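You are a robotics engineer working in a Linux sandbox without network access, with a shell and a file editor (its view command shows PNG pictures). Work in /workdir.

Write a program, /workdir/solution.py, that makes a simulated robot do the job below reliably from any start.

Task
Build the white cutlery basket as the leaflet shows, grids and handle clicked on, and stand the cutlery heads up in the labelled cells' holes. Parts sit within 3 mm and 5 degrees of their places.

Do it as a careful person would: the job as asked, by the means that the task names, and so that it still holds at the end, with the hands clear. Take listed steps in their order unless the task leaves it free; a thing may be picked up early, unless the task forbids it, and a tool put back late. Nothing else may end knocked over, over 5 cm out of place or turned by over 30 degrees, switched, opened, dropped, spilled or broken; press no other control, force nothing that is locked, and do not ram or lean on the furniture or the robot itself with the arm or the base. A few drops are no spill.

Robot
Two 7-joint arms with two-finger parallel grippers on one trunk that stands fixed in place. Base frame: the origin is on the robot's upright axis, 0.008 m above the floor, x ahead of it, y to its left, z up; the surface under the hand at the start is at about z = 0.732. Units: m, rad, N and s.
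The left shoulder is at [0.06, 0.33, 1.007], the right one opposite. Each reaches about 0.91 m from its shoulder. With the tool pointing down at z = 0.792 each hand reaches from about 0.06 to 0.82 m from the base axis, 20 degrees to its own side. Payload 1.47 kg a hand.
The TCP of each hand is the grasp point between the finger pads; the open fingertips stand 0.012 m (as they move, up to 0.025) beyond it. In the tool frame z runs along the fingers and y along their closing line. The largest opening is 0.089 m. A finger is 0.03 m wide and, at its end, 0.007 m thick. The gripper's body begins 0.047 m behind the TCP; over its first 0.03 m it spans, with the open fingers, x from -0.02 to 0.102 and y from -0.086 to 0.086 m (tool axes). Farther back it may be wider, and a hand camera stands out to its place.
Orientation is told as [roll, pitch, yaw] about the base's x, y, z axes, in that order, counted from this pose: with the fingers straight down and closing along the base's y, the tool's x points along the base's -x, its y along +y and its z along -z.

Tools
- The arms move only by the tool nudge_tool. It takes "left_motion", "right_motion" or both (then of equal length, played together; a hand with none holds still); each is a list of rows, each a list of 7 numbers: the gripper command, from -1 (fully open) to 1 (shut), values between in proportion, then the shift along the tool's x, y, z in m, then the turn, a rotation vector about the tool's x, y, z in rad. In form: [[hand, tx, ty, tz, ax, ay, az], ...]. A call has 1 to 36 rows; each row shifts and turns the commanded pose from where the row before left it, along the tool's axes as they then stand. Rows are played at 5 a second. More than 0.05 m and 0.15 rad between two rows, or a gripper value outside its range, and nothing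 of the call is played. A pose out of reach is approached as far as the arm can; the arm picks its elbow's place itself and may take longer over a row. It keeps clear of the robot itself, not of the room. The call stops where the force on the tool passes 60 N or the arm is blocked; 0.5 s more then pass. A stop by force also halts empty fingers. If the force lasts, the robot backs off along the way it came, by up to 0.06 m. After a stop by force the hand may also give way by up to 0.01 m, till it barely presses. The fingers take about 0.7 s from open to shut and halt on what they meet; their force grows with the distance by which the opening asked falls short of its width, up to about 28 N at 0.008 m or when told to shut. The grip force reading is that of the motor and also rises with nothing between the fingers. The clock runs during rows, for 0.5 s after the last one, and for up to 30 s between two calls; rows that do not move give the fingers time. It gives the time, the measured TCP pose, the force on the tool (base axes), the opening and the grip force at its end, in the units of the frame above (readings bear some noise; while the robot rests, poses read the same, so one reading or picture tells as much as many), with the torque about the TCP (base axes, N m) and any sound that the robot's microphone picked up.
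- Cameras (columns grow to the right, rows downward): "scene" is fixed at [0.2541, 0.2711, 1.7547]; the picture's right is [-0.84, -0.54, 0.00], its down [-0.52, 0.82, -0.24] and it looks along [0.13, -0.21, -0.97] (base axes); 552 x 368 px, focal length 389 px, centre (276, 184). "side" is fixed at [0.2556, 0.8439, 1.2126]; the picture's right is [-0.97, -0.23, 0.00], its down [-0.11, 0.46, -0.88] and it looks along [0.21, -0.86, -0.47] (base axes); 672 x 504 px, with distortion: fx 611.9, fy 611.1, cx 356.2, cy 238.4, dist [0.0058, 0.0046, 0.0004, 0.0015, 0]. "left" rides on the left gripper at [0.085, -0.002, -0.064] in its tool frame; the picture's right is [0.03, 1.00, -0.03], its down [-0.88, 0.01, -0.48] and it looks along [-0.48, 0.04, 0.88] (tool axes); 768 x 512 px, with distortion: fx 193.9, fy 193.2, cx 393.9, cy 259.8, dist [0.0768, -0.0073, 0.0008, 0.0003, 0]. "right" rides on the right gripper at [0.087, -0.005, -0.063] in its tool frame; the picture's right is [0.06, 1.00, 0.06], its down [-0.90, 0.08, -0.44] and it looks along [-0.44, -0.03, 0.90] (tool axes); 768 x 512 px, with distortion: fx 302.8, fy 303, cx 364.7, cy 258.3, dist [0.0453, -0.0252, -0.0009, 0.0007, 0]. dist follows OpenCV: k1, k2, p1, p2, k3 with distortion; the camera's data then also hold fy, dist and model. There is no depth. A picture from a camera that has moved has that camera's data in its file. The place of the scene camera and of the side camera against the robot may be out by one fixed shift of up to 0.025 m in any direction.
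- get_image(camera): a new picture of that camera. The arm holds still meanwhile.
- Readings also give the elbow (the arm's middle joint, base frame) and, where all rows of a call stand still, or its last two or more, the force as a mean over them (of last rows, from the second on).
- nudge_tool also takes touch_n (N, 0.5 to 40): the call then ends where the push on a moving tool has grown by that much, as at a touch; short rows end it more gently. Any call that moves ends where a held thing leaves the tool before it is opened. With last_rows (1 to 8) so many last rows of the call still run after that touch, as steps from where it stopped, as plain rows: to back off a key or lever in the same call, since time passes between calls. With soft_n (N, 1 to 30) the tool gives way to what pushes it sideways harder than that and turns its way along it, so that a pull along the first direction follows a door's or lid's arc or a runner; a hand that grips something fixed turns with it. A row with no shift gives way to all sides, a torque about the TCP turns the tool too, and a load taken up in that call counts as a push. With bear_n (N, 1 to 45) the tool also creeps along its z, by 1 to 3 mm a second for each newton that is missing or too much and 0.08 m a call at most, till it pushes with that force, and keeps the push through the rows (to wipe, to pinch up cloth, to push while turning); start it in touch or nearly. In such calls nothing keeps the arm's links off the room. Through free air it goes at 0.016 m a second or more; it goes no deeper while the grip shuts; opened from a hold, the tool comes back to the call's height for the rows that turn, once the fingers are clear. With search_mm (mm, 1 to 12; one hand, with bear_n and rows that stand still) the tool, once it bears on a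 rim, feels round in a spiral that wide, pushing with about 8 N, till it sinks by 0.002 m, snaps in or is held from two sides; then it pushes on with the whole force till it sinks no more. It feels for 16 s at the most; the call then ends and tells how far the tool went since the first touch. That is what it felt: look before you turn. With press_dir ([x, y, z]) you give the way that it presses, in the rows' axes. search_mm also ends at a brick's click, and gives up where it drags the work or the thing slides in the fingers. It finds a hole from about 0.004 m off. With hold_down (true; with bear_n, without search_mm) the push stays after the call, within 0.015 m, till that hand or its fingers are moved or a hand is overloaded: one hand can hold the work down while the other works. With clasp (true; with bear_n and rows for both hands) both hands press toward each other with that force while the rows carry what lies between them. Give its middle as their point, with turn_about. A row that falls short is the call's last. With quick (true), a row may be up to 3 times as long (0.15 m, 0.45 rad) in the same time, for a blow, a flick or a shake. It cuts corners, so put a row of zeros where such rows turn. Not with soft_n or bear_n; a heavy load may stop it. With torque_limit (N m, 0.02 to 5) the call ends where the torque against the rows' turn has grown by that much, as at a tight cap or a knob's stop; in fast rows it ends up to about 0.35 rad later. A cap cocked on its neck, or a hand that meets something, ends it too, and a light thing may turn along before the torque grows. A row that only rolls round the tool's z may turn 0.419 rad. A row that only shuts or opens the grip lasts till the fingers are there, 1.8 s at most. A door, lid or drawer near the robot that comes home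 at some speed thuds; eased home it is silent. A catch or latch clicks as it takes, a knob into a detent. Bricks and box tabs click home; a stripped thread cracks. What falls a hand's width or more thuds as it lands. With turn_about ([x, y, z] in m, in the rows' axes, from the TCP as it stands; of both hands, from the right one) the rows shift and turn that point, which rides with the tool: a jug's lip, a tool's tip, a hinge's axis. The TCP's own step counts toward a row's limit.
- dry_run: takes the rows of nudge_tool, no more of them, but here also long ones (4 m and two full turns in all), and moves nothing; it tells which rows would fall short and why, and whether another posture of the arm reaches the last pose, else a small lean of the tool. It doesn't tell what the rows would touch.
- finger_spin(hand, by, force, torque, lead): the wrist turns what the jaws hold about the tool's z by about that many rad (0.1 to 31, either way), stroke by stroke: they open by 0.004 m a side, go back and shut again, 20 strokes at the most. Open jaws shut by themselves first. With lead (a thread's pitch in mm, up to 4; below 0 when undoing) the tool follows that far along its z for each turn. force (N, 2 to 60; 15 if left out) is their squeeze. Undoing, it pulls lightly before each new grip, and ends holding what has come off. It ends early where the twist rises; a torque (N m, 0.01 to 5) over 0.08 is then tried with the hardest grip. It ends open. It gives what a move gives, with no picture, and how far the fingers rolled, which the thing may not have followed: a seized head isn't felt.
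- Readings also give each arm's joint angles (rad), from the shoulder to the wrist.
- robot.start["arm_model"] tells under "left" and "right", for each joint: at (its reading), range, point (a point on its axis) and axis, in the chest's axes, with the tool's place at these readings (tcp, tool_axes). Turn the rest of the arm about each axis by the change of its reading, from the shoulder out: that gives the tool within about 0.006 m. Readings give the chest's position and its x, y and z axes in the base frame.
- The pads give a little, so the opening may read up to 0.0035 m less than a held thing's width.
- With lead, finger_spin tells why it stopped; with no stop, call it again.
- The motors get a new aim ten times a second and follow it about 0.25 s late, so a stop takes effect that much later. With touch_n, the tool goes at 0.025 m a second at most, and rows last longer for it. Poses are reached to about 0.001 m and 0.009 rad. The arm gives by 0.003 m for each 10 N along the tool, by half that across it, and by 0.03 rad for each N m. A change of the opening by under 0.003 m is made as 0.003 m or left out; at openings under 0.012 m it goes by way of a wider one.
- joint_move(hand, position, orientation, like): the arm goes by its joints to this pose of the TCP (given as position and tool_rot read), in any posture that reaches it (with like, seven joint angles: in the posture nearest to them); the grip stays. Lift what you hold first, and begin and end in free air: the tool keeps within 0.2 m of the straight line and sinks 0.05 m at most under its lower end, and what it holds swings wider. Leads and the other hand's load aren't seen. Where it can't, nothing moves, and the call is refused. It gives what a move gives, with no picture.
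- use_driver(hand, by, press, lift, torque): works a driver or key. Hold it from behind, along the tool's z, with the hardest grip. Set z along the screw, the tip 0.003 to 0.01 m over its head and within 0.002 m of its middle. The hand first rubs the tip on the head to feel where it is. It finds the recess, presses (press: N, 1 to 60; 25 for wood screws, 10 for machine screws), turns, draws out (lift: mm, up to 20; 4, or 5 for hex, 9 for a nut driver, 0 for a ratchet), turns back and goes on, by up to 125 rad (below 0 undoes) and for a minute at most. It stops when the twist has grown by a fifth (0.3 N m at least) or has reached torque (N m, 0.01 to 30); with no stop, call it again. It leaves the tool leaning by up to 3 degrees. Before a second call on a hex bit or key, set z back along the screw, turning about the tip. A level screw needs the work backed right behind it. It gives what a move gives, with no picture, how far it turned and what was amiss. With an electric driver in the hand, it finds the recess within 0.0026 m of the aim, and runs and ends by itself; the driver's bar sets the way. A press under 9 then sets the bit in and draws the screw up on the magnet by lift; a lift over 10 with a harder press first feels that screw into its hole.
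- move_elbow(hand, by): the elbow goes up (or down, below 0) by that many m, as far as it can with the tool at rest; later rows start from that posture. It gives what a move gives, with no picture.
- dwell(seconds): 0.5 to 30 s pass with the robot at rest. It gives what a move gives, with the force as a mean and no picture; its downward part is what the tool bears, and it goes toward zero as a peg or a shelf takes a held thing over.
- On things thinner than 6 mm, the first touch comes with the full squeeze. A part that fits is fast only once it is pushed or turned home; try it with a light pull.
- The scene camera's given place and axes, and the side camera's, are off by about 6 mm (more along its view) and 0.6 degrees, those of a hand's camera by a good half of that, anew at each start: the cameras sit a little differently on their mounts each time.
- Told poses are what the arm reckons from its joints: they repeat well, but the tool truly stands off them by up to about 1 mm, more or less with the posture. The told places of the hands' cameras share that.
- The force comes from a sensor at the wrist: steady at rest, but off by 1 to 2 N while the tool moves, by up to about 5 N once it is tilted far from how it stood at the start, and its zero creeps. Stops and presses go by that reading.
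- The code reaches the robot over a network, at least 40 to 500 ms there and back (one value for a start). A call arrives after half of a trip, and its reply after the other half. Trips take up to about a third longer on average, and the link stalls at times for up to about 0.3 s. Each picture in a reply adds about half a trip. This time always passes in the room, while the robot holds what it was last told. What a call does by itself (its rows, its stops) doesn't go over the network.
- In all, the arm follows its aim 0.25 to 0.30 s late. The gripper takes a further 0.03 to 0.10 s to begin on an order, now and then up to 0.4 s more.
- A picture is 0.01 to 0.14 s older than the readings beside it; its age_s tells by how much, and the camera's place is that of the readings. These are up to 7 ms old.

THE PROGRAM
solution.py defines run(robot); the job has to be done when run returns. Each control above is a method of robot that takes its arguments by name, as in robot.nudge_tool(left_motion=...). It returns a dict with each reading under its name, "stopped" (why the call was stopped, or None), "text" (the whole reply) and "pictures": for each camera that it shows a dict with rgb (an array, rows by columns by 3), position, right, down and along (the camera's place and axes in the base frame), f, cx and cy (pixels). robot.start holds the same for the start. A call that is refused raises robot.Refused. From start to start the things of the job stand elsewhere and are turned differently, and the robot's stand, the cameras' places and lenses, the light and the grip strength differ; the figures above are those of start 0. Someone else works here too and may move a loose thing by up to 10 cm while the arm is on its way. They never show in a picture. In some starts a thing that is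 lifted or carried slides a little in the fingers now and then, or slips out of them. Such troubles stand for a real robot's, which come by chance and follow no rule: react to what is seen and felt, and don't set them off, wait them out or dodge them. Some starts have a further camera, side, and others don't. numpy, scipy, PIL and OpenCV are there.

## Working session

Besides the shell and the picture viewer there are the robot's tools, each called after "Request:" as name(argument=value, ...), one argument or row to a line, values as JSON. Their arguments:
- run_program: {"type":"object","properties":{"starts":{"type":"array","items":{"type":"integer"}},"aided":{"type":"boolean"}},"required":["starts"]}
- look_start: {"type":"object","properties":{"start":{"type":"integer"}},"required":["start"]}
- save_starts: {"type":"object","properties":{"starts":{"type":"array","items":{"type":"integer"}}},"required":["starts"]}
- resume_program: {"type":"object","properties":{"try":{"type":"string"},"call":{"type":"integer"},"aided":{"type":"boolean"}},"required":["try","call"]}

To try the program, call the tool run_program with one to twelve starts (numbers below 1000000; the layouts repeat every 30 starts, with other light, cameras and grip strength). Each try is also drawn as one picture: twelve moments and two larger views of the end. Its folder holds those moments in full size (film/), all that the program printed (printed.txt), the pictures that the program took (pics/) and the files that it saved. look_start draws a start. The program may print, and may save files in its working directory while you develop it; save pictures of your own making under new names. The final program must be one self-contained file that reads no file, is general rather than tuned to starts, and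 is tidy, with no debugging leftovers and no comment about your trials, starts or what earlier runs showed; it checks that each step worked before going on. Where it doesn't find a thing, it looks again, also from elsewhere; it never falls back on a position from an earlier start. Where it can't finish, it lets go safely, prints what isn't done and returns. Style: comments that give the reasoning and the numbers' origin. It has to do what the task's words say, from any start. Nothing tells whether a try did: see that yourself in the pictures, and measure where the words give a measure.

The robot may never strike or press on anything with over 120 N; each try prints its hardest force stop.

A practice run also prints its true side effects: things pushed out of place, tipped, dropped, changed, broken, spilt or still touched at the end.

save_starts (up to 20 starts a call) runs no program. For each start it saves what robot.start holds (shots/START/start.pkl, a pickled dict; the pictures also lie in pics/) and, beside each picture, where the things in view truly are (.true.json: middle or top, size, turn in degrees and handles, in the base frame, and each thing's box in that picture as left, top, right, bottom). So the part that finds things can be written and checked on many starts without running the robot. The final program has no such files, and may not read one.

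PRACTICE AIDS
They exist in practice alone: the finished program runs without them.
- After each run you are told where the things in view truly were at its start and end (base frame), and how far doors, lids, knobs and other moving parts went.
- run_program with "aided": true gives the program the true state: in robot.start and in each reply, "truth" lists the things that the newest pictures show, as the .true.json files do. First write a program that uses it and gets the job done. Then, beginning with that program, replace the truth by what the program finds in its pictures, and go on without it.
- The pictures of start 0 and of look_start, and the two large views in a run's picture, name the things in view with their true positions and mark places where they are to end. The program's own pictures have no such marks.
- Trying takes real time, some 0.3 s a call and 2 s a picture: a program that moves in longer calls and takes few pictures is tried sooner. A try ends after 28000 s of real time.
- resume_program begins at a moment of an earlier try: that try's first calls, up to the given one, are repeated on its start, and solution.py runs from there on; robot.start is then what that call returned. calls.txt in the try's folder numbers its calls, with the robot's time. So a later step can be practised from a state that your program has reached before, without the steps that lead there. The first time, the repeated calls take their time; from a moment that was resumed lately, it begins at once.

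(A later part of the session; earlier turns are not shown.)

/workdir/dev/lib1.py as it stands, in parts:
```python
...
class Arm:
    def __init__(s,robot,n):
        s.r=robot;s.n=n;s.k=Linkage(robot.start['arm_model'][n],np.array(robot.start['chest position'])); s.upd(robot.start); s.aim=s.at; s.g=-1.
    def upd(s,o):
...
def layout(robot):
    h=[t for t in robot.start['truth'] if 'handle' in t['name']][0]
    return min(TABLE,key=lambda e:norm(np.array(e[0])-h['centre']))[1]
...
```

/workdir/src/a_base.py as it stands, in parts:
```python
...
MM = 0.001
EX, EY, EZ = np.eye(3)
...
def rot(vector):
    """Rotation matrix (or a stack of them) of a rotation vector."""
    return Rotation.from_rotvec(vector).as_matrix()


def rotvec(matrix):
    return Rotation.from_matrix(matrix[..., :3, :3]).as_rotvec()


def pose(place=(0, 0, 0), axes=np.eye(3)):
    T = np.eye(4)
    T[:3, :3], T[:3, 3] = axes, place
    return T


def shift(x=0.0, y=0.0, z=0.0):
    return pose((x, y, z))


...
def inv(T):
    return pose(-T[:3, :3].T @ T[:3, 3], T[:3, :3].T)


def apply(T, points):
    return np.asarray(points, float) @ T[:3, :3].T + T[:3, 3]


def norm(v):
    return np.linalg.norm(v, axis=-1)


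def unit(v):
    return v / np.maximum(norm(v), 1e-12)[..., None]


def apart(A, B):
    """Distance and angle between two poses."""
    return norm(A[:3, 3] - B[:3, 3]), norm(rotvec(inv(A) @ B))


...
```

View /workdir/v/a.png

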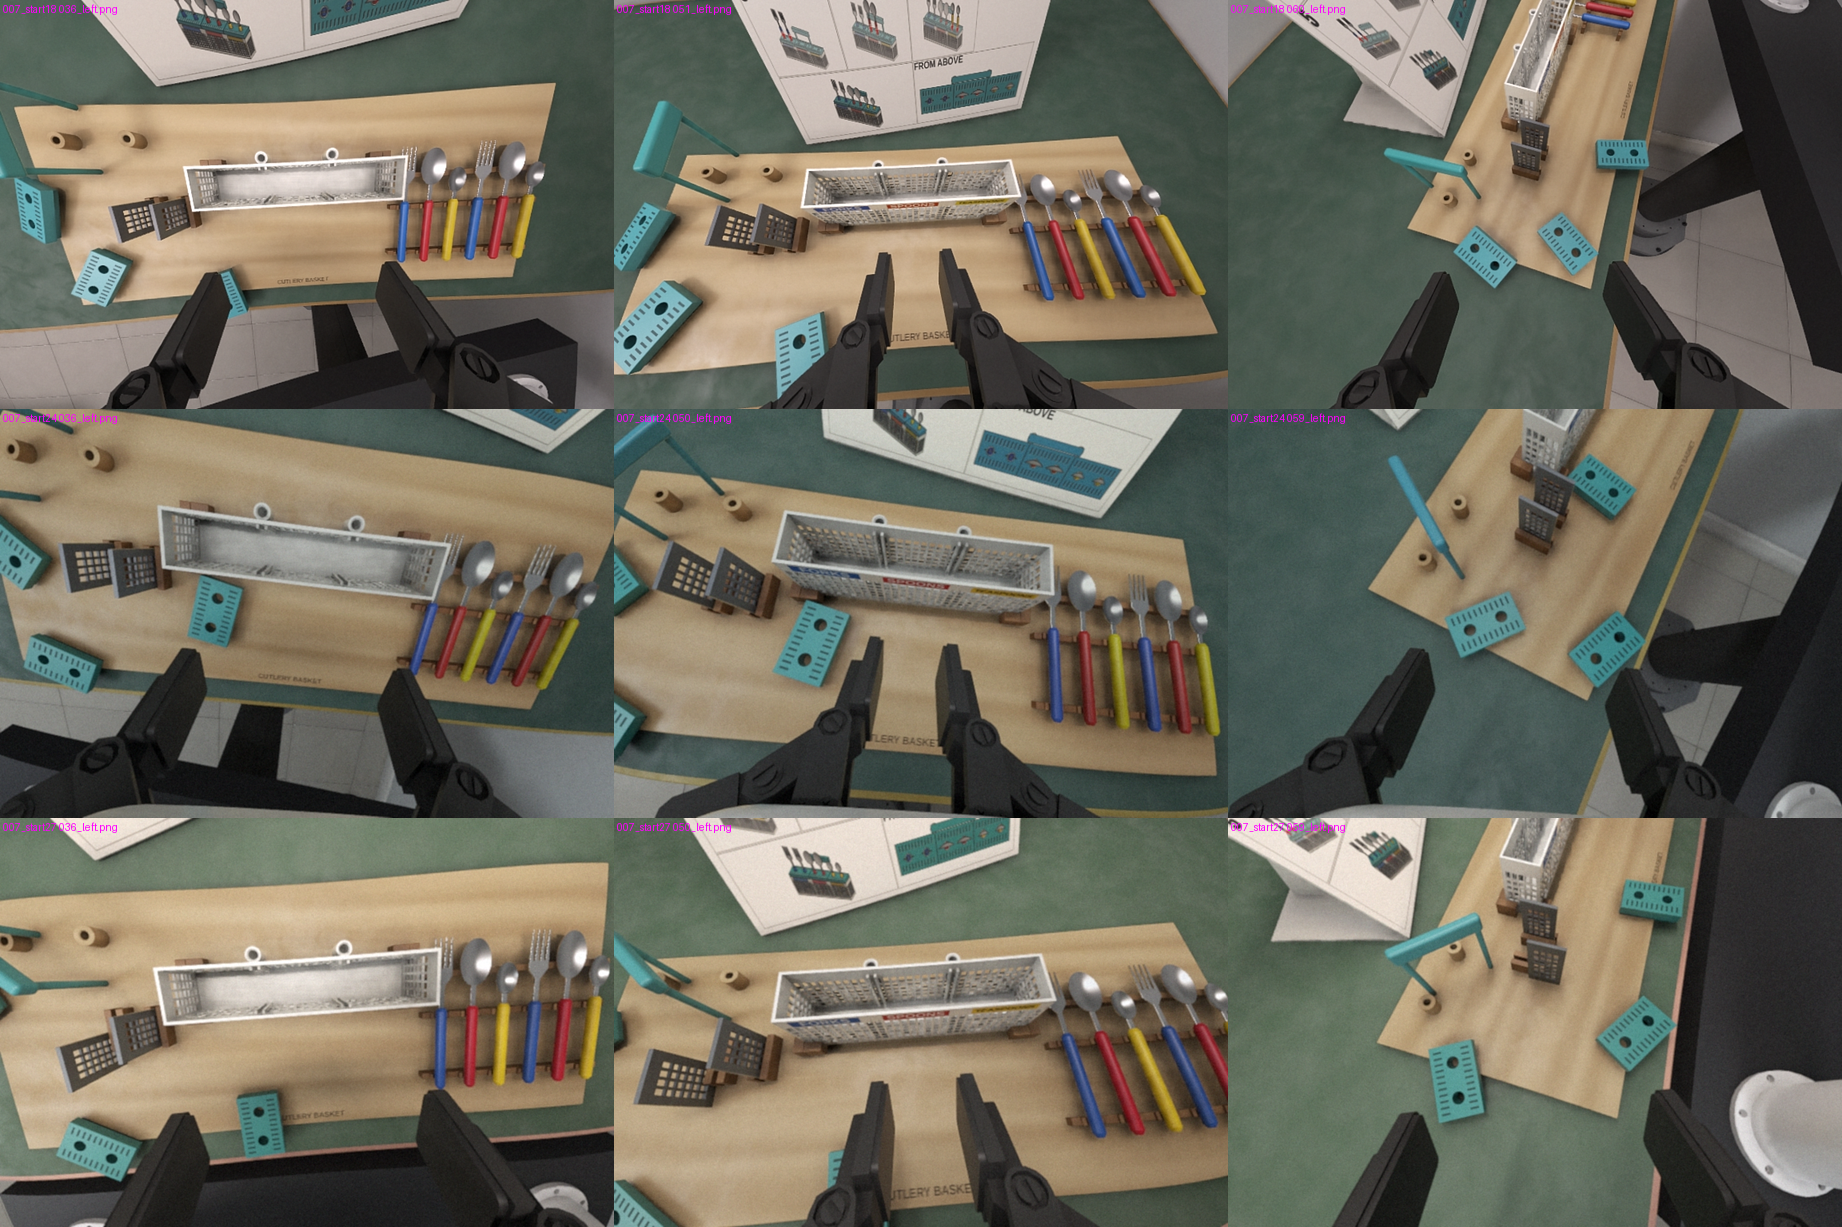

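```bash
cd /workdir
cat > src/c_view.py <<'E'
# ----------------------------------------------------------------------------------------------
# Pictures and model fitting
# ----------------------------------------------------------------------------------------------

class Camera:
    """What is learnt about a camera during the job: its true seat and how it shows colours."""

    def __init__(self):
        self.fix = np.eye(4)
        self.gain = np.ones(3)
        self.table = 0.0


class View:
    """One picture. For a hand camera it also keeps where that hand and its fingers stood."""

    def __init__(self, picture, camera, blinds=()):
        self.rgb = np.asarray(picture["rgb"], np.float32)
        self.camera, self.blinds = camera, list(blinds)
        self.told = told_place(picture)
        self.focal = np.array([picture["f"], picture.get("fy", picture["f"])])
        self.centre = np.array([picture["cx"], picture["cy"]]) - 0.5
        self.lens = np.array(picture.get("dist", np.zeros(5)), float)

    @property
    def T(self):
        return self.told @ self.camera.fix

    def pixels(self, points):
        """Pixels of points in camera axes; far off the picture where the lens model folds back."""
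        x, y = np.moveaxis(points[..., :2] / np.maximum(points[..., 2:], 1e-3), -1, 0)
        k1, k2, p1, p2, k3 = self.lens
        r = x * x + y * y
        gain = 1 + r * (k1 + r * (k2 + r * k3))
        uv = np.stack([x * gain + 2 * p1 * x * y + p2 * (r + 2 * x * x),
                       y * gain + p1 * (r + 2 * y * y) + 2 * p2 * x * y], -1) * self.focal + self.centre
        return np.where(((r < 4) & (1 + r * (3 * k1 + 5 * r * k2) > 0.6))[..., None], uv, -1000.0)

    def project(self, points):
        return self.pixels(apply(inv(self.T), points))

    def holds(self, uv, border=2):
        return np.all((uv > border) & (uv < np.array(self.rgb.shape[1::-1]) - 1 - border), axis=-1)

    def colours(self, uv):
        """White-balanced colours at a 2-d array of pixels."""
        return cv2.remap(self.rgb, uv.astype(np.float32), None, cv2.INTER_LINEAR) * self.camera.gain

    def on_level(self, points, z):
        """Where the lines of sight to these points pass the height z."""
        eye = self.T[:3, 3]
        return eye + (points - eye) * ((z - eye[2]) / (points[..., 2:] - eye[2]))


def told_place(picture):
    axes = np.column_stack([picture["right"], picture["down"], picture["along"]])
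    return pose(picture["position"], rot(rotvec(axes)))


class Shape:
    """A model made of boxes with rounded edges, round rod ends and marks drawn on its faces.

    Sizes are given in mm and multiplied by the scale. `colour` names the colour of its outline.
    """

    def __init__(self, scale=1.0, colour=None):
        self.unit, self.colour = scale * MM, colour
        self.boxes, self.ends, self.marks = [], [], []

    def box(self, centre, size, rounding=0.0):
        self.boxes.append((np.array(centre) * self.unit, (np.array(size) / 2 - rounding) * self.unit,
                           rounding * self.unit))
        return self

    def _circle(self, centre, diameter, count):
        angle = (np.arange(count) + 0.5) * 2 * np.pi / count
        out = np.stack([np.cos(angle), np.sin(angle), 0 * angle], 1)
        return (np.array(centre) + out * diameter / 2) * self.unit, np.cross(EZ, out), out

    def end(self, centre, diameter, facing):
        self.ends.append((*self._circle(centre, diameter, 16), facing * EZ))

    def ring(self, centre, diameter, sign):
        """A circle on an upward face; sign is 1 if it is brighter inside and -1 if darker."""
        self.marks.append((*self._circle(centre, diameter, 20), EZ, sign))

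    def frame(self, centre, size, facing, sign, step=3.0):
        """A rectangle on a face (its size is 0 along `facing`); sign as for a ring."""
        for a, b in itertools.permutations(np.flatnonzero(size)):
            for side in (-1, 1):
                along, out = np.eye(3)[a], side * np.eye(3)[b]
                points = centre + out * size[b] / 2 + np.outer(spaced(size[a] / 2 - 1, step), along)
                self.marks.append((points * self.unit, along + 0 * points, out + 0 * points, facing, sign))

    def edges(self, eye):
        """Rows of (point, tangent, outward, sign) seen from eye; sign 0 stands for the outline."""
        rows = []
        for centre, half, rounding in self.boxes:
            for a, s, t in itertools.product(range(3), (-1, 1), (-1, 1)):
                along, corner = np.eye(3)[a], np.roll([0, s, t], a)
                out = unit(np.cross(along, eye - centre - corner * half))
                out = out * np.sign(out @ corner)
                if half[a] > MM and np.all(out * corner >= 0):
                    points = centre + corner * half + rounding * out + np.outer(spaced(half[a], 2.5 * MM), along)
                    rows.append(np.hstack([points, np.tile([*along, *out, 0], (len(points), 1))]))
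        for points, along, out, facing in self.ends:
            rim = ((eye - points) @ facing > 0) != (np.sum((eye - points) * out, 1) > 0)
            rows.append(np.column_stack([points, along, unit(out + facing), np.zeros(len(points))])[rim])
        for points, along, out, facing, sign in self.marks:
            faced = unit(eye - points) @ facing > 0.25
            rows.append(np.column_stack([points, along, out, np.full(len(points), sign)])[faced])
        return np.vstack(rows)

    def hides(self, points, eye):
        """Which points (in the shape's axes) lie behind it, seen from eye."""
        hidden = np.zeros(len(points), bool)
        way = eye - points
        way[abs(way) < 1e-9] = 1e-9
        for centre, half, rounding in self.boxes:
            core = half + 0.65 * rounding - 0.2 * MM  # a little small, so that its own edges show
            a, b = (centre - core - points) / way, (centre + core - points) / way
            hidden |= np.minimum(a, b).max(1).clip(0) < np.maximum(a, b).min(1).clip(max=1)
        return hidden

    def distance(self, points):
        """Distance of points (in the shape's axes) from its surface, negative inside."""
        gaps = []
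        for centre, half, rounding in self.boxes:
            d = abs(points - centre) - half
            gaps.append(norm(d.clip(0)) + d.max(-1).clip(max=0) - rounding)
        return np.min(gaps, axis=0)


def spaced(half, step):
    """Evenly spread offsets within +-half, about a step apart."""
    count = max(1, round(2 * half / step))
    return (np.arange(count) + 0.5) * 2 * half / count - half


def hidden(view, points, bodies):
    """Which points the camera cannot see for these (shape, pose) pairs or for its own hand."""
    out = np.zeros(len(points), bool)
    for shape, T in [*bodies, *view.blinds]:
        out |= shape.hides(apply(inv(T), points), apply(inv(T), view.T[:3, 3]))
    return out


def find_edges(view, shape, seen_as, others, reach):
    """Look up to `reach` px across each visible model edge for the picture's edge.

    seen_as takes model points into camera axes. Returns the model points, the edges' normals in
    the picture, where the edges were found along these, and how clearly (0 to 1).
    """
    eye = np.linalg.inv(seen_as)[:3, 3]
    rows = shape.edges(eye)
    points = apply(seen_as, rows[:, :3])
    rows = rows[view.holds(view.pixels(points), reach + 3) & ~shape.hides(rows[:, :3], eye)
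                & ~hidden(view, apply(view.T, points), others)]
    if not len(rows):
        return np.zeros((0, 3)), np.zeros((0, 2)), np.zeros(0), np.zeros(0)
    uv, ahead, outside = (view.pixels(apply(seen_as, rows[:, :3] + 0.1 * MM * d))
                          for d in (0, rows[:, 3:6], rows[:, 6:9]))
    along = unit(ahead - uv)
    normal = along[:, ::-1] * [1, -1]
    normal *= np.sign(np.sum(normal * (outside - uv), 1, keepdims=True))
    offsets = np.arange(-reach - 1.5, reach + 1.6, 0.5)
    line = uv[:, None] + offsets[:, None] * normal[:, None]
    profile = sum(view.colours(line + side * along[:, None]) for side in (-1, 0, 1)) / 3
    inner, outer, slope = profile[:, :-6], profile[:, 6:], profile[:, 2:-4] - profile[:, 4:-2]
    strength = np.where(rows[:, 9:] == 0, norm(slope), rows[:, 9:] * (slope @ [0.3, 0.6, 0.8]))
    score = strength.clip(0)
    if shape.colour:
        own = likeness(inner, shape.colour, view) * (1 - 0.7 * likeness(outer, shape.colour, view))
        score = np.where(rows[:, 9:] == 0, score * own, score)
    peak = (strength[:, 1:-1] >= strength[:, :-2]) & (strength[:, 1:-1] > strength[:, 2:])
    score, offsets = score[:, 1:-1] * peak, offsets[4:-4]
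    best, row = np.argmax(np.sqrt(score) * np.exp(-(offsets / reach) ** 2), 1), np.arange(len(rows))
    before, top, after = (strength[row, best + i] for i in range(3))
    found = offsets[best] + np.clip(0.25 * (before - after) / np.minimum(before - 2 * top + after, -1e-6), -0.3, 0.3)
    # Grain makes steps of up to 3 grey levels a pixel; from 10 on an edge is certain.
    return rows[:, :3], normal, np.sum(normal * uv, 1) + found, np.clip((score[row, best] - 3) / 7, 0, 1)


def solve(misfit, x, spread, cut, weight=1.0, rounds=5):
    """Robust Gauss-Newton steps on a misfit in px; `spread` is how far from 0 x is expected."""
    spread = np.asarray(spread, float)
    slopes = np.stack([misfit(x + 1e-6 * e) - misfit(x - 1e-6 * e) for e in np.eye(len(x))], 1) / 2e-6
    slopes[norm(slopes) > 1e6] = 0
    for _ in range(rounds):
        error = misfit(x)
        weighted = slopes.T * (weight / (1 + (error / cut) ** 2) ** 2)
        x = x - np.linalg.solve(weighted @ slopes + np.diag(spread ** -2), weighted @ error + x / spread ** 2)
    return x


def fit_edges(terms, placing, spread, reaches, x=None):
    """Fit the unknowns x so that the models' edges lie on those of the pictures.

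    terms are (view, shape, things that may hide it); placing(x) gives each term's matrix from
    model to camera axes. Returns x and, for each term, how many edge points fit and how many showed.
    """
    x = np.zeros(len(spread)) if x is None else x
    for reach in reaches:
        found = [find_edges(view, shape, M, others, reach) for (view, shape, others), M in zip(terms, placing(x))]

        def misfits(x):
            return [np.sum(term[0].pixels(apply(M, points)) * normal, 1) - place
                    for term, M, (points, normal, place, _) in zip(terms, placing(x), found)]

        x = solve(lambda x: np.concatenate(misfits(x)), x, spread, reach / 2,
                  np.concatenate([f[3] for f in found]))
    return x, np.array([(np.sum((abs(e) < 1) & (f[3] > 0.2)), len(e)) for e, f in zip(misfits(x), found)])


def nudged(x):
    """The small move with the shift x[:3] and the turn x[3:6]."""
    return pose(x[:3], rot(x[3:6]))


def level_map(views, feature, frame, size, cell):
    """A feature of the pictures' colours, mapped onto the x-y plane of `frame`."""
    x, y = (np.arange(-round(s / cell / 2), round(s / cell / 2) + 1) * cell for s in size)
    points = apply(frame, np.stack([*np.meshgrid(x, y, indexing="ij"), np.zeros((len(x), len(y)))], -1))
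    total, count = 0.0, 0.0
    for view in views:
        uv = view.project(points)
        shown = view.holds(uv) & ~hidden(view, points.reshape(-1, 3), []).reshape(uv.shape[:2])
        total, count = total + shown * feature(view.colours(uv), view), count + shown
    return (total / np.maximum(count, 1)).astype(np.float32), points


def match_pattern(image, pattern, size, cell, angle):
    """How well a flat pattern, turned by angle, fits at each cell of a level map.

    pattern(x, y) is positive where the feature should be high and negative where it should be low.
    """
    c, s = np.cos(angle), np.sin(angle)
    half = np.ceil(abs(np.array([[c, s], [s, c]])) @ size / cell / 2)
    x, y = np.meshgrid(*(np.arange(-h, h + 1) * cell for h in half), indexing="ij")
    u, v = c * x + s * y, c * y - s * x
    kernel = pattern(u, v) * ((abs(u) < size[0] / 2) & (abs(v) < size[1] / 2))
    kernel = kernel.clip(0) / kernel.clip(0).sum() - kernel.clip(max=0) / kernel.clip(max=0).sum()
    return cv2.filter2D(image, -1, kernel.astype(np.float32), borderType=cv2.BORDER_REPLICATE)


E
cat > dev/common.py <<'E'
import pickle,glob,sys,time
for f in sorted(glob.glob('src/*.py')): exec(compile(open(f).read(),f,'exec'))
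np.set_printoptions(suppress=True,precision=2,linewidth=170)
def load(d):
    log=pickle.load(open(d+'/log.pkl','rb')); cams={h:Camera() for h in('left','right','scene')}; V=[]
    for l in log:
        v=View(l['pic'],cams[l['hand']],[(hand_shape(l['gap']),l['tool'])] if 'tool' in l else []); v.tag=l['tag']; v.hand=l['hand']; v.l=l; V.append(v)
    T={}
    for l in log:
        for t in l.get('truth') or []: T[t['name'],tuple(np.round(t['centre'],2))]=t
    return V,cams,list(T.values())
def draw(v,items,zoom=3,pad=25,size=None):
    """items: (shape,T) ; crop round them"""
    P=[]
    for sh,T in items:
        e=np.linalg.inv(T)@v.T; r=sh.edges(e[:3,3]); r=r[~sh.hides(r[:,:3],e[:3,3])]; uv=v.project(apply(T,r[:,:3])); P.append(uv[v.holds(uv)])
    P=np.vstack(P) if P else np.zeros((0,2))
    if len(P): lo=np.maximum(P.min(0)-pad,0).astype(int); hi=np.minimum(P.max(0)+pad,v.rgb.shape[1::-1]).astype(int)
    else: lo=np.array([0,0]); hi=np.array(v.rgb.shape[1::-1])
    if size: zoom=min(size[0]/(hi-lo)[0],size[1]/(hi-lo)[1])
    im=cv2.resize(v.rgb[lo[1]:hi[1],lo[0]:hi[0]],None,fx=zoom,fy=zoom,interpolation=cv2.INTER_CUBIC).clip(0,255).astype('u1')
    for p in ((P-lo+0.5)*zoom-0.5): cv2.circle(im,(int(round(p[0]*16)),int(round(p[1]*16))),16,(255,0,255),-1,cv2.LINE_AA,4)
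    return im
def tile(ims,cols,out,size=None,labels=None):
    w=size[0] if size else max(i.shape[1] for i in ims); h=size[1] if size else max(i.shape[0] for i in ims)
    M=np.zeros((h*((len(ims)+cols-1)//cols),w*cols,3),'u1')
    for i,im in enumerate(ims):
        im=im[:h,:w]; M[h*(i//cols):h*(i//cols)+im.shape[0],w*(i%cols):w*(i%cols)+im.shape[1]]=im
        if labels: cv2.putText(M,str(labels[i]),(w*(i%cols)+3,h*(i//cols)+14),0,0.5,(255,255,0),1,cv2.LINE_AA)
    cv2.imwrite(out,M[...,::-1])
E
cat > src/d_shapes.py <<'E'
def fingertip(gap):
    return 0.012 + 0.013 * (1 - (gap / 0.089) ** 2)


def hand_shape(gap):
    shape, tip, half = Shape(), fingertip(gap) / MM, gap / MM / 2
    for side in (-1, 1):
        shape.box((0, side * (half + 5), tip - 24), (36, 14, 54))
        shape.box((0, side * (half + 22), tip - 65), (44, 44, 60))
    return shape.box((0, 0, -110), (100, 172, 110))


def rim_shape(scale=1.0, W=51.6, L=255.2, t=3.0, sx=33.0, sy=42.0, so=14.5, si=8.5, sz=-4.0):
    shape = Shape(scale)
    shape.frame((0, 0, 81.2), (W, L, 0), EZ, 1)
    shape.frame((0, 0, 81.2), (W - 2 * t, L - 2 * t, 0), EZ, -1)
    return shape


def find_board(views, z):
    cell = 0.005
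    image, points = level_map(views, lambda c, _: np.clip((c[..., 0] - c[..., 2]) / 40, 0, 1) * (c[..., 0] > 0.9 * c[..., 1]),
                              shift(0.55, 0.03, z), (0.9, 1.3), cell)
    best = (-1, None)
    for angle in np.radians(np.arange(-40, 41, 1.0)):
        score = match_pattern(image, lambda x, y: np.where((abs(x) < 0.153) & (abs(y) < 0.373), 1.0, -1.0), (0.39, 0.83), cell, angle)
        if score.max() > best[0]:
            best = (score.max(), pose(points.reshape(-1, 3)[score.argmax()], rot(EZ * angle)))
    return best


def rim_corners(view, guess):
    cell = 0.001
    image, points = level_map([view], lambda c, _: c.min(-1), guess @ shift(z=0.0812), (0.15, 0.38), cell)
    best = (-1e9, None)
    for angle, size in itertools.product(np.radians(np.arange(-4, 4.1, 0.67)), np.arange(0.88, 1.13, 0.01)):
        half = size * np.array([0.0243, 0.1261])

        def rim(x, y):
            off = abs(np.maximum(abs(x) - half[0], abs(y) - half[1]))
            return np.clip(1.5 - off / MM, -1, 1) * (off < 0.0045) * np.where(abs(y) > half[1] - 0.006, 3, 1)

        score = match_pattern(image, rim, 2 * half + 0.01, cell, angle)
        if score.max() > best[0]:
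            T = pose(points.reshape(-1, 3)[score.argmax()], guess[:3, :3] @ rot(EZ * angle))
            best = (score.max(), view.project(apply(T, size * CORNERS)), size)
    return best


CORNERS = np.array([(x, y, 0) for x in (-0.0243, 0.0243) for y in (-0.1261, 0.1261)])


def calibrate(views, guess, shape):
    cameras = list(dict.fromkeys(v.camera for v in views))
    own = 5 + 6 * len(cameras)
    spread = [0.05, 0.05, 0.05, 0.1, 0.05] + ([0.003] * 3 + [0.005] * 3) * len(cameras) + [0.00005] * 3 * len(views)

    def basket(x):
        return guess @ pose(x[:3], rot(EZ * x[3]))

    def fix(x, camera):
        return nudged(x[5 + 6 * cameras.index(camera):])

    def placing(x):
        T = basket(x) @ np.diag([1 + x[4]] * 3 + [1])
        return [inv(shift(*x[own + 3 * i:][:3]) @ v.told @ fix(x, v.camera)) @ T for i, v in enumerate(views)]

    for v in views:
        if not hasattr(v, "corners"):
            v.corners = rim_corners(v, guess)
    x = np.zeros(len(spread))
    for cut in (100, 20, 5):
        x = solve(lambda x: np.ravel([v.pixels(apply(M, CORNERS + [0, 0, 0.0812])) - v.corners[1] for v, M in zip(views, placing(x))]), x, spread, cut)
    x, counts = fit_edges([(v, shape, []) for v in views], placing, spread, (3, 2, 2), x)
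    return basket(x), 1 + x[4], {c: fix(x, c) for c in cameras}, counts, x
E
cat > dev/t1.py <<'E'
exec(open('dev/common.py').read())
for d in sorted(glob.glob('runs/007_*')):
    V,cams,T=load(d); t0=time.time()
    sc,Bd=find_board([v for v in V if v.tag=='survey'],0.75); t1=time.time()
    vs=[v for v in V if v.tag in('top','y+','y-','front')]
    B,k,fx,cnt,x=calibrate(vs,Bd@shift(0.038),rim_shape())
    b=[t for t in T if t['name']=='white cutlery basket']
    print(d,round(sc,2),x[:4]*1000,'k',round(k,4),'t',round(t1-t0,1),round(time.time()-t1,1),[int(v.corners[0]) for v in vs],cnt[:,0]/cnt[:,1])
    if b: print('   err',(apply(B,np.array([0.0072,0,0.0406])*k)-b[0]['centre'])*1000,[t['size'][0]/0.7455 for t in T if 'board' in t['name']])
    print('   fix',x[5:17]*1000,'\n   sh',(x[17:]*1000).round(1))
    pickle.dump((B,k,{h:fx.get(c) for h,c in cams.items()}),open(d+'/cal.pkl','wb'))
E
python3 dev/t1.py
```

```text
runs/007_start1 0.74 [-1.6   0.86  3.08  6.14] k 0.9926 t 0.4 10.8 [62, 68, 74, 67, 70, 61, 62, 73] [1.   0.99 0.99 0.99 0.99 0.99 1.   0.99]
   err [ 0.11 -0.8  -0.62] [0.9738430583501005]
   fix [-0.12  0.28 -2.11  8.2   0.32  1.15  0.04  1.01  0.22 -1.21 -1.29 -0.86] 
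   sh [-0.1  0.   0.  -0.   0.  -0.   0.  -0.  -0.   0.  -0.   0.   0.  -0.   0.   0.  -0.   0.   0.  -0.  -0.  -0.   0.  -0. ]
runs/007_start11 0.58 [-7.62 10.14  2.82 -4.79] k 1.058 t 0.3 9.3 [71, 57, 67, 64, 68, 52, 54] [0.99 0.98 0.97 0.98 0.99 0.99 0.98]
   err [ 0.98 -0.62 -1.23] [1.039570757880617]
   fix [ 3.76  1.1  -5.34 -5.75  2.24 -1.61 -0.42  3.31  2.43  2.07 -1.98 -2.05] 
   sh [-0.  0.  0.  0. -0.  0.  0.  0.  0.  0. -0. -0. -0.  0.  0. -0. -0.  0. -0. -0. -0.]
runs/007_start18 0.76 [-7.35 -3.04 -0.41  2.22] k 0.995 t 0.3 10.6 [81, 56, 64, 72, 97, 95, 92, 93] [0.94 0.96 0.88 0.95 0.99 0.97 1.   0.88]
   err [-1.04 -1.08  1.98] [0.9979879275653922]
   fix [ 0.43  0.79 -0.54 -8.12  2.28 -4.42 -4.27  1.5   3.47 -0.87 -1.88  5.14] 
   sh [ 0.1 -0.   0.   0.2 -0.1 -0.   0.2 -0.1 -0.  -0.2  0.  -0.1 -0.1  0.  -0.  -0.3  0.1  0.  -0.2  0.1  0.   0.2 -0.   0.1]
runs/007_start24 0.71 [-2.23  2.98 -4.03  8.45] k 0.9948 t 0.3 11.4 [79, 65, 61, 73, 73, 54, 54, 62] [0.99 0.99 1.   1.   1.   0.99 1.   0.99]
   err [-0.07 -0.28  0.36] [1.0087189805499663]
   fix [-1.29 -1.65 -2.72 -4.41 -4.69  4.67 -1.18  0.37  5.83 -0.75 -2.25 -0.45] 
   sh [-0. -0. -0.  0. -0.  0.  0. -0. -0.  0.  0.  0.  0.  0.  0.  0.  0. -0.  0.  0. -0. -0. -0. -0.]
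runs/007_start27 0.72 [-0.74 -1.26  2.68  8.75] k 0.973 t 0.3 11.1 [89, 90, 85, 88, 89, 78, 68, 87] [1.   1.   1.   1.   0.99 0.99 0.99 0.98]
   err [-0.73 -0.2   0.19] [0.971160295103957]
   fix [ 1.36 -2.88 -5.09 -8.71 -3.1   5.72  0.86  3.11 10.26  9.92  6.14 -0.3 ] 
   sh [ 0.   0.   0.   0.2 -0.  -0.   0.2  0.  -0.  -0.1  0.  -0.  -0.  -0.  -0.  -0.2  0.   0.  -0.1 -0.  -0.   0.1 -0.   0. ]
runs/007_start9 0.67 [-5.32 18.45  7.94 -0.82] k 1.0179 t 0.3 10.6 [18, 46, 51, 66, 50, 58, 62, 69] [ nan 0.24 0.96 0.91 1.   1.   0.89 0.99]
   err [-3.25  0.74  3.27] [1.0355466130114017]
   fix [-1.11 -0.59 -1.16 -1.26 -1.94  3.59 -2.32 -0.39  1.36  6.96 -9.17  2.91] 
   sh [-0.  0. -0.  0.  0.  0.  0. -0. -0. -0.  0. -0. -0.  0. -0. -0. -0. -0. -0.  0.  0.  0. -0.  0.]/workdir/dev/t1.py:8: RuntimeWarning: invalid value encountered in divide
  print(d,round(sc,2),x[:4]*1000,'k',round(k,4),'t',round(t1-t0,1),round(time.time()-t1,1),[int(v.corners[0]) for v in vs],cnt[:,0]/cnt[:,1])
```

```bash
cd /workdir && ls && wc -l src/* dev/* && cat src/a_base.py src/b_kin.py
```

```text
dev
dump.py
dump2.py
pics
runs
shots
solution.py
src
start0
v
   79 src/a_base.py
   63 src/b_kin.py
  245 src/c_view.py
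   75 src/d_shapes.py
   30 dev/common.py
   22 dev/e1.py
   28 dev/e2.py
   20 dev/e3.py
   16 dev/e4.py
   12 dev/k0.py
   20 dev/k1.py
   21 dev/k2.py
   19 dev/layouts.py
   61 dev/lib0.py
   41 dev/lib1.py
   16 dev/mont.py
   17 dev/ortho0.py
   11 dev/t1.py
  796 total
import itertools

import cv2
import numpy as np
from scipy.spatial.transform import Rotation

MM = 0.001
EX, EY, EZ = np.eye(3)


class Trouble(Exception):
    """A step did not work; the message says what was seen or felt."""


# ----------------------------------------------------------------------------------------------
# Poses (4 x 4 matrices)
# ----------------------------------------------------------------------------------------------

def rot(vector):
    """Rotation matrix (or a stack of them) of a rotation vector."""
    return Rotation.from_rotvec(vector).as_matrix()


def rotvec(matrix):
    return Rotation.from_matrix(matrix[..., :3, :3]).as_rotvec()


def pose(place=(0, 0, 0), axes=np.eye(3)):
    T = np.eye(4)
    T[:3, :3], T[:3, 3] = axes, place
    return T


def shift(x=0.0, y=0.0, z=0.0):
    return pose((x, y, z))


def turn(axis, angle):
    return pose(axes=rot(np.asarray(axis) * angle))


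def inv(T):
    return pose(-T[:3, :3].T @ T[:3, 3], T[:3, :3].T)


def apply(T, points):
    return np.asarray(points, float) @ T[:3, :3].T + T[:3, 3]


def norm(v):
    return np.linalg.norm(v, axis=-1)


def unit(v):
    return v / np.maximum(norm(v), 1e-12)[..., None]


def apart(A, B):
    """Distance and angle between two poses."""
    return norm(A[:3, 3] - B[:3, 3]), norm(rotvec(inv(A) @ B))


def between(A, B, share):
    """The pose that lies this share of the straight way from A to B."""
    return pose(A[:3, 3] + share * (B[:3, 3] - A[:3, 3]), A[:3, :3] @ rot(share * rotvec(inv(A) @ B)))


def wrap(angle):
    return (angle + np.pi) % (2 * np.pi) - np.pi


def hand_pose(place, heading=0.0, lean=0.0):
    """Fingers down, the camera on the side that `heading` points to, the fingers leant that way.

    With heading 0 the camera is on the far side, which puts the last joint mid-range.
    """
    return pose(place, rot(EZ * heading) @ rot(EX * np.pi) @ rot(EY * lean))


# ----------------------------------------------------------------------------------------------
# Arm geometry
# ----------------------------------------------------------------------------------------------

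class Linkage:
    """One arm's joints (axes z y z y z y z when all read zero), with a closed-form inverse."""

    def __init__(self, model, chest):
        T, points, axes = np.eye(4), [], []
        for axis, point, angle in zip(model["axis"], model["point"], model["at"]):
            axes.append(T[:3, :3] @ axis)
            points.append(apply(T, point))
            T = T @ pose(point) @ turn(unit(np.array(axis)), -angle) @ inv(pose(point))
        self.shoulder = points[1] + chest
        self.upper, self.fore = points[3] - points[1], points[5] - points[3]
        self.wrist = apply(T, model["tcp"]) - points[5]
        self.sign = np.round(np.sum(axes, axis=1))
        self.low, self.high = np.array(model["range"]).T

    def forward(self, q):
        """For rows of joint angles: tool poses, and balls (points, radii) that wrap the links."""
        q = np.atleast_2d(q) * self.sign
        frames = list(itertools.accumulate(
            (rot(q[:, [i]] * (EY if i % 2 else EZ)) for i in range(7)), np.matmul))
        elbow = self.shoulder + frames[2] @ self.upper
        wrist = elbow + frames[3] @ self.fore
        tool = np.tile(np.eye(4), (len(q), 1, 1))
        tool[:, :3, :3], tool[:, :3, 3] = frames[6] @ rot(EZ * np.pi), wrist + frames[5] @ self.wrist
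        # The forearm starts about 0.1 m to the right of the elbow and curves in toward the wrist.
        balls = [elbow, elbow + frames[3] @ [0, -0.1, 0], elbow + frames[3] @ [-0.06, -0.09, 0.12],
                 wrist - frames[3] @ [0, 0, 0.11], wrist, wrist + frames[4] @ [0, 0.06, 0],
                 tool[:, :3, 3] - 0.25 * tool[:, :3, 2], tool[:, :3, 3] - 0.17 * tool[:, :3, 2]]
        return tool, np.stack(balls, 1), np.array([0.06, 0.05, 0.04, 0.05, 0.05, 0.045, 0.05, 0.045])

    def inverse(self, T, margin=0.12):
        """All postures that reach T, this far inside the joint limits; the last joint is swept."""
        q7 = np.tile(np.arange(-3.0, 3.0, 0.02), 2)
        branch = np.repeat([1, -1], len(q7) // 2)
        hand = T[:3, :3] @ rot(-(q7 + np.pi)[:, None] * EZ)
        reach = T[:3, 3] - hand @ self.wrist - self.shoulder
        a, b = norm(self.upper), norm(self.fore)
        bend = np.arccos(np.clip((norm(reach) ** 2 - a * a - b * b) / (2 * a * b), -1, 1))
        q4 = bend + np.arctan2(self.upper[0], self.upper[2]) - np.arctan2(self.fore[0], self.fore[2])
        knee = rot(q4[:, None] * EY)
        # Swing the bent arm onto the wrist, then about that line till joints 5 and 6 are square.
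        own, line = unit(self.upper + knee @ self.fore), unit(reach)
        swing = rot(unit(np.cross(own, line)) * np.arccos(np.clip(np.sum(own * line, 1), -1, 1))[:, None])
        fore, pin = (swing @ knee)[:, :, 2], hand[:, :, 1]
        c = np.sum(fore * line, 1) * np.sum(pin * line, 1)
        u, v = np.sum(fore * pin, 1) - c, np.sum(np.cross(line, fore) * pin, 1)
        ratio = -c / np.maximum(np.hypot(u, v), 1e-9)
        upper = rot(line * (np.arctan2(v, u) + branch * np.arccos(np.clip(ratio, -1, 1)))[:, None]) @ swing
        rest = (upper @ knee).transpose(0, 2, 1) @ hand
        q = np.stack([np.arctan2(upper[:, 1, 2], upper[:, 0, 2]), np.arccos(np.clip(upper[:, 2, 2], -1, 1)),
                      np.arctan2(upper[:, 2, 1], -upper[:, 2, 0]), q4,
                      np.arctan2(-rest[:, 0, 1], rest[:, 1, 1]), np.arctan2(-rest[:, 2, 0], rest[:, 2, 2]), q7], 1)
        q = q[(abs(ratio) <= 1) & (bend > 2 * margin)]
        twin = q.copy()
        twin[:, :3] = wrap(q[:, :3] * [1, -1, 1] + [np.pi, 0, np.pi])
        q = np.vstack([q, twin]) * self.sign
        return q[np.all((q > self.low + margin) & (q < self.high - margin), axis=1)]
```

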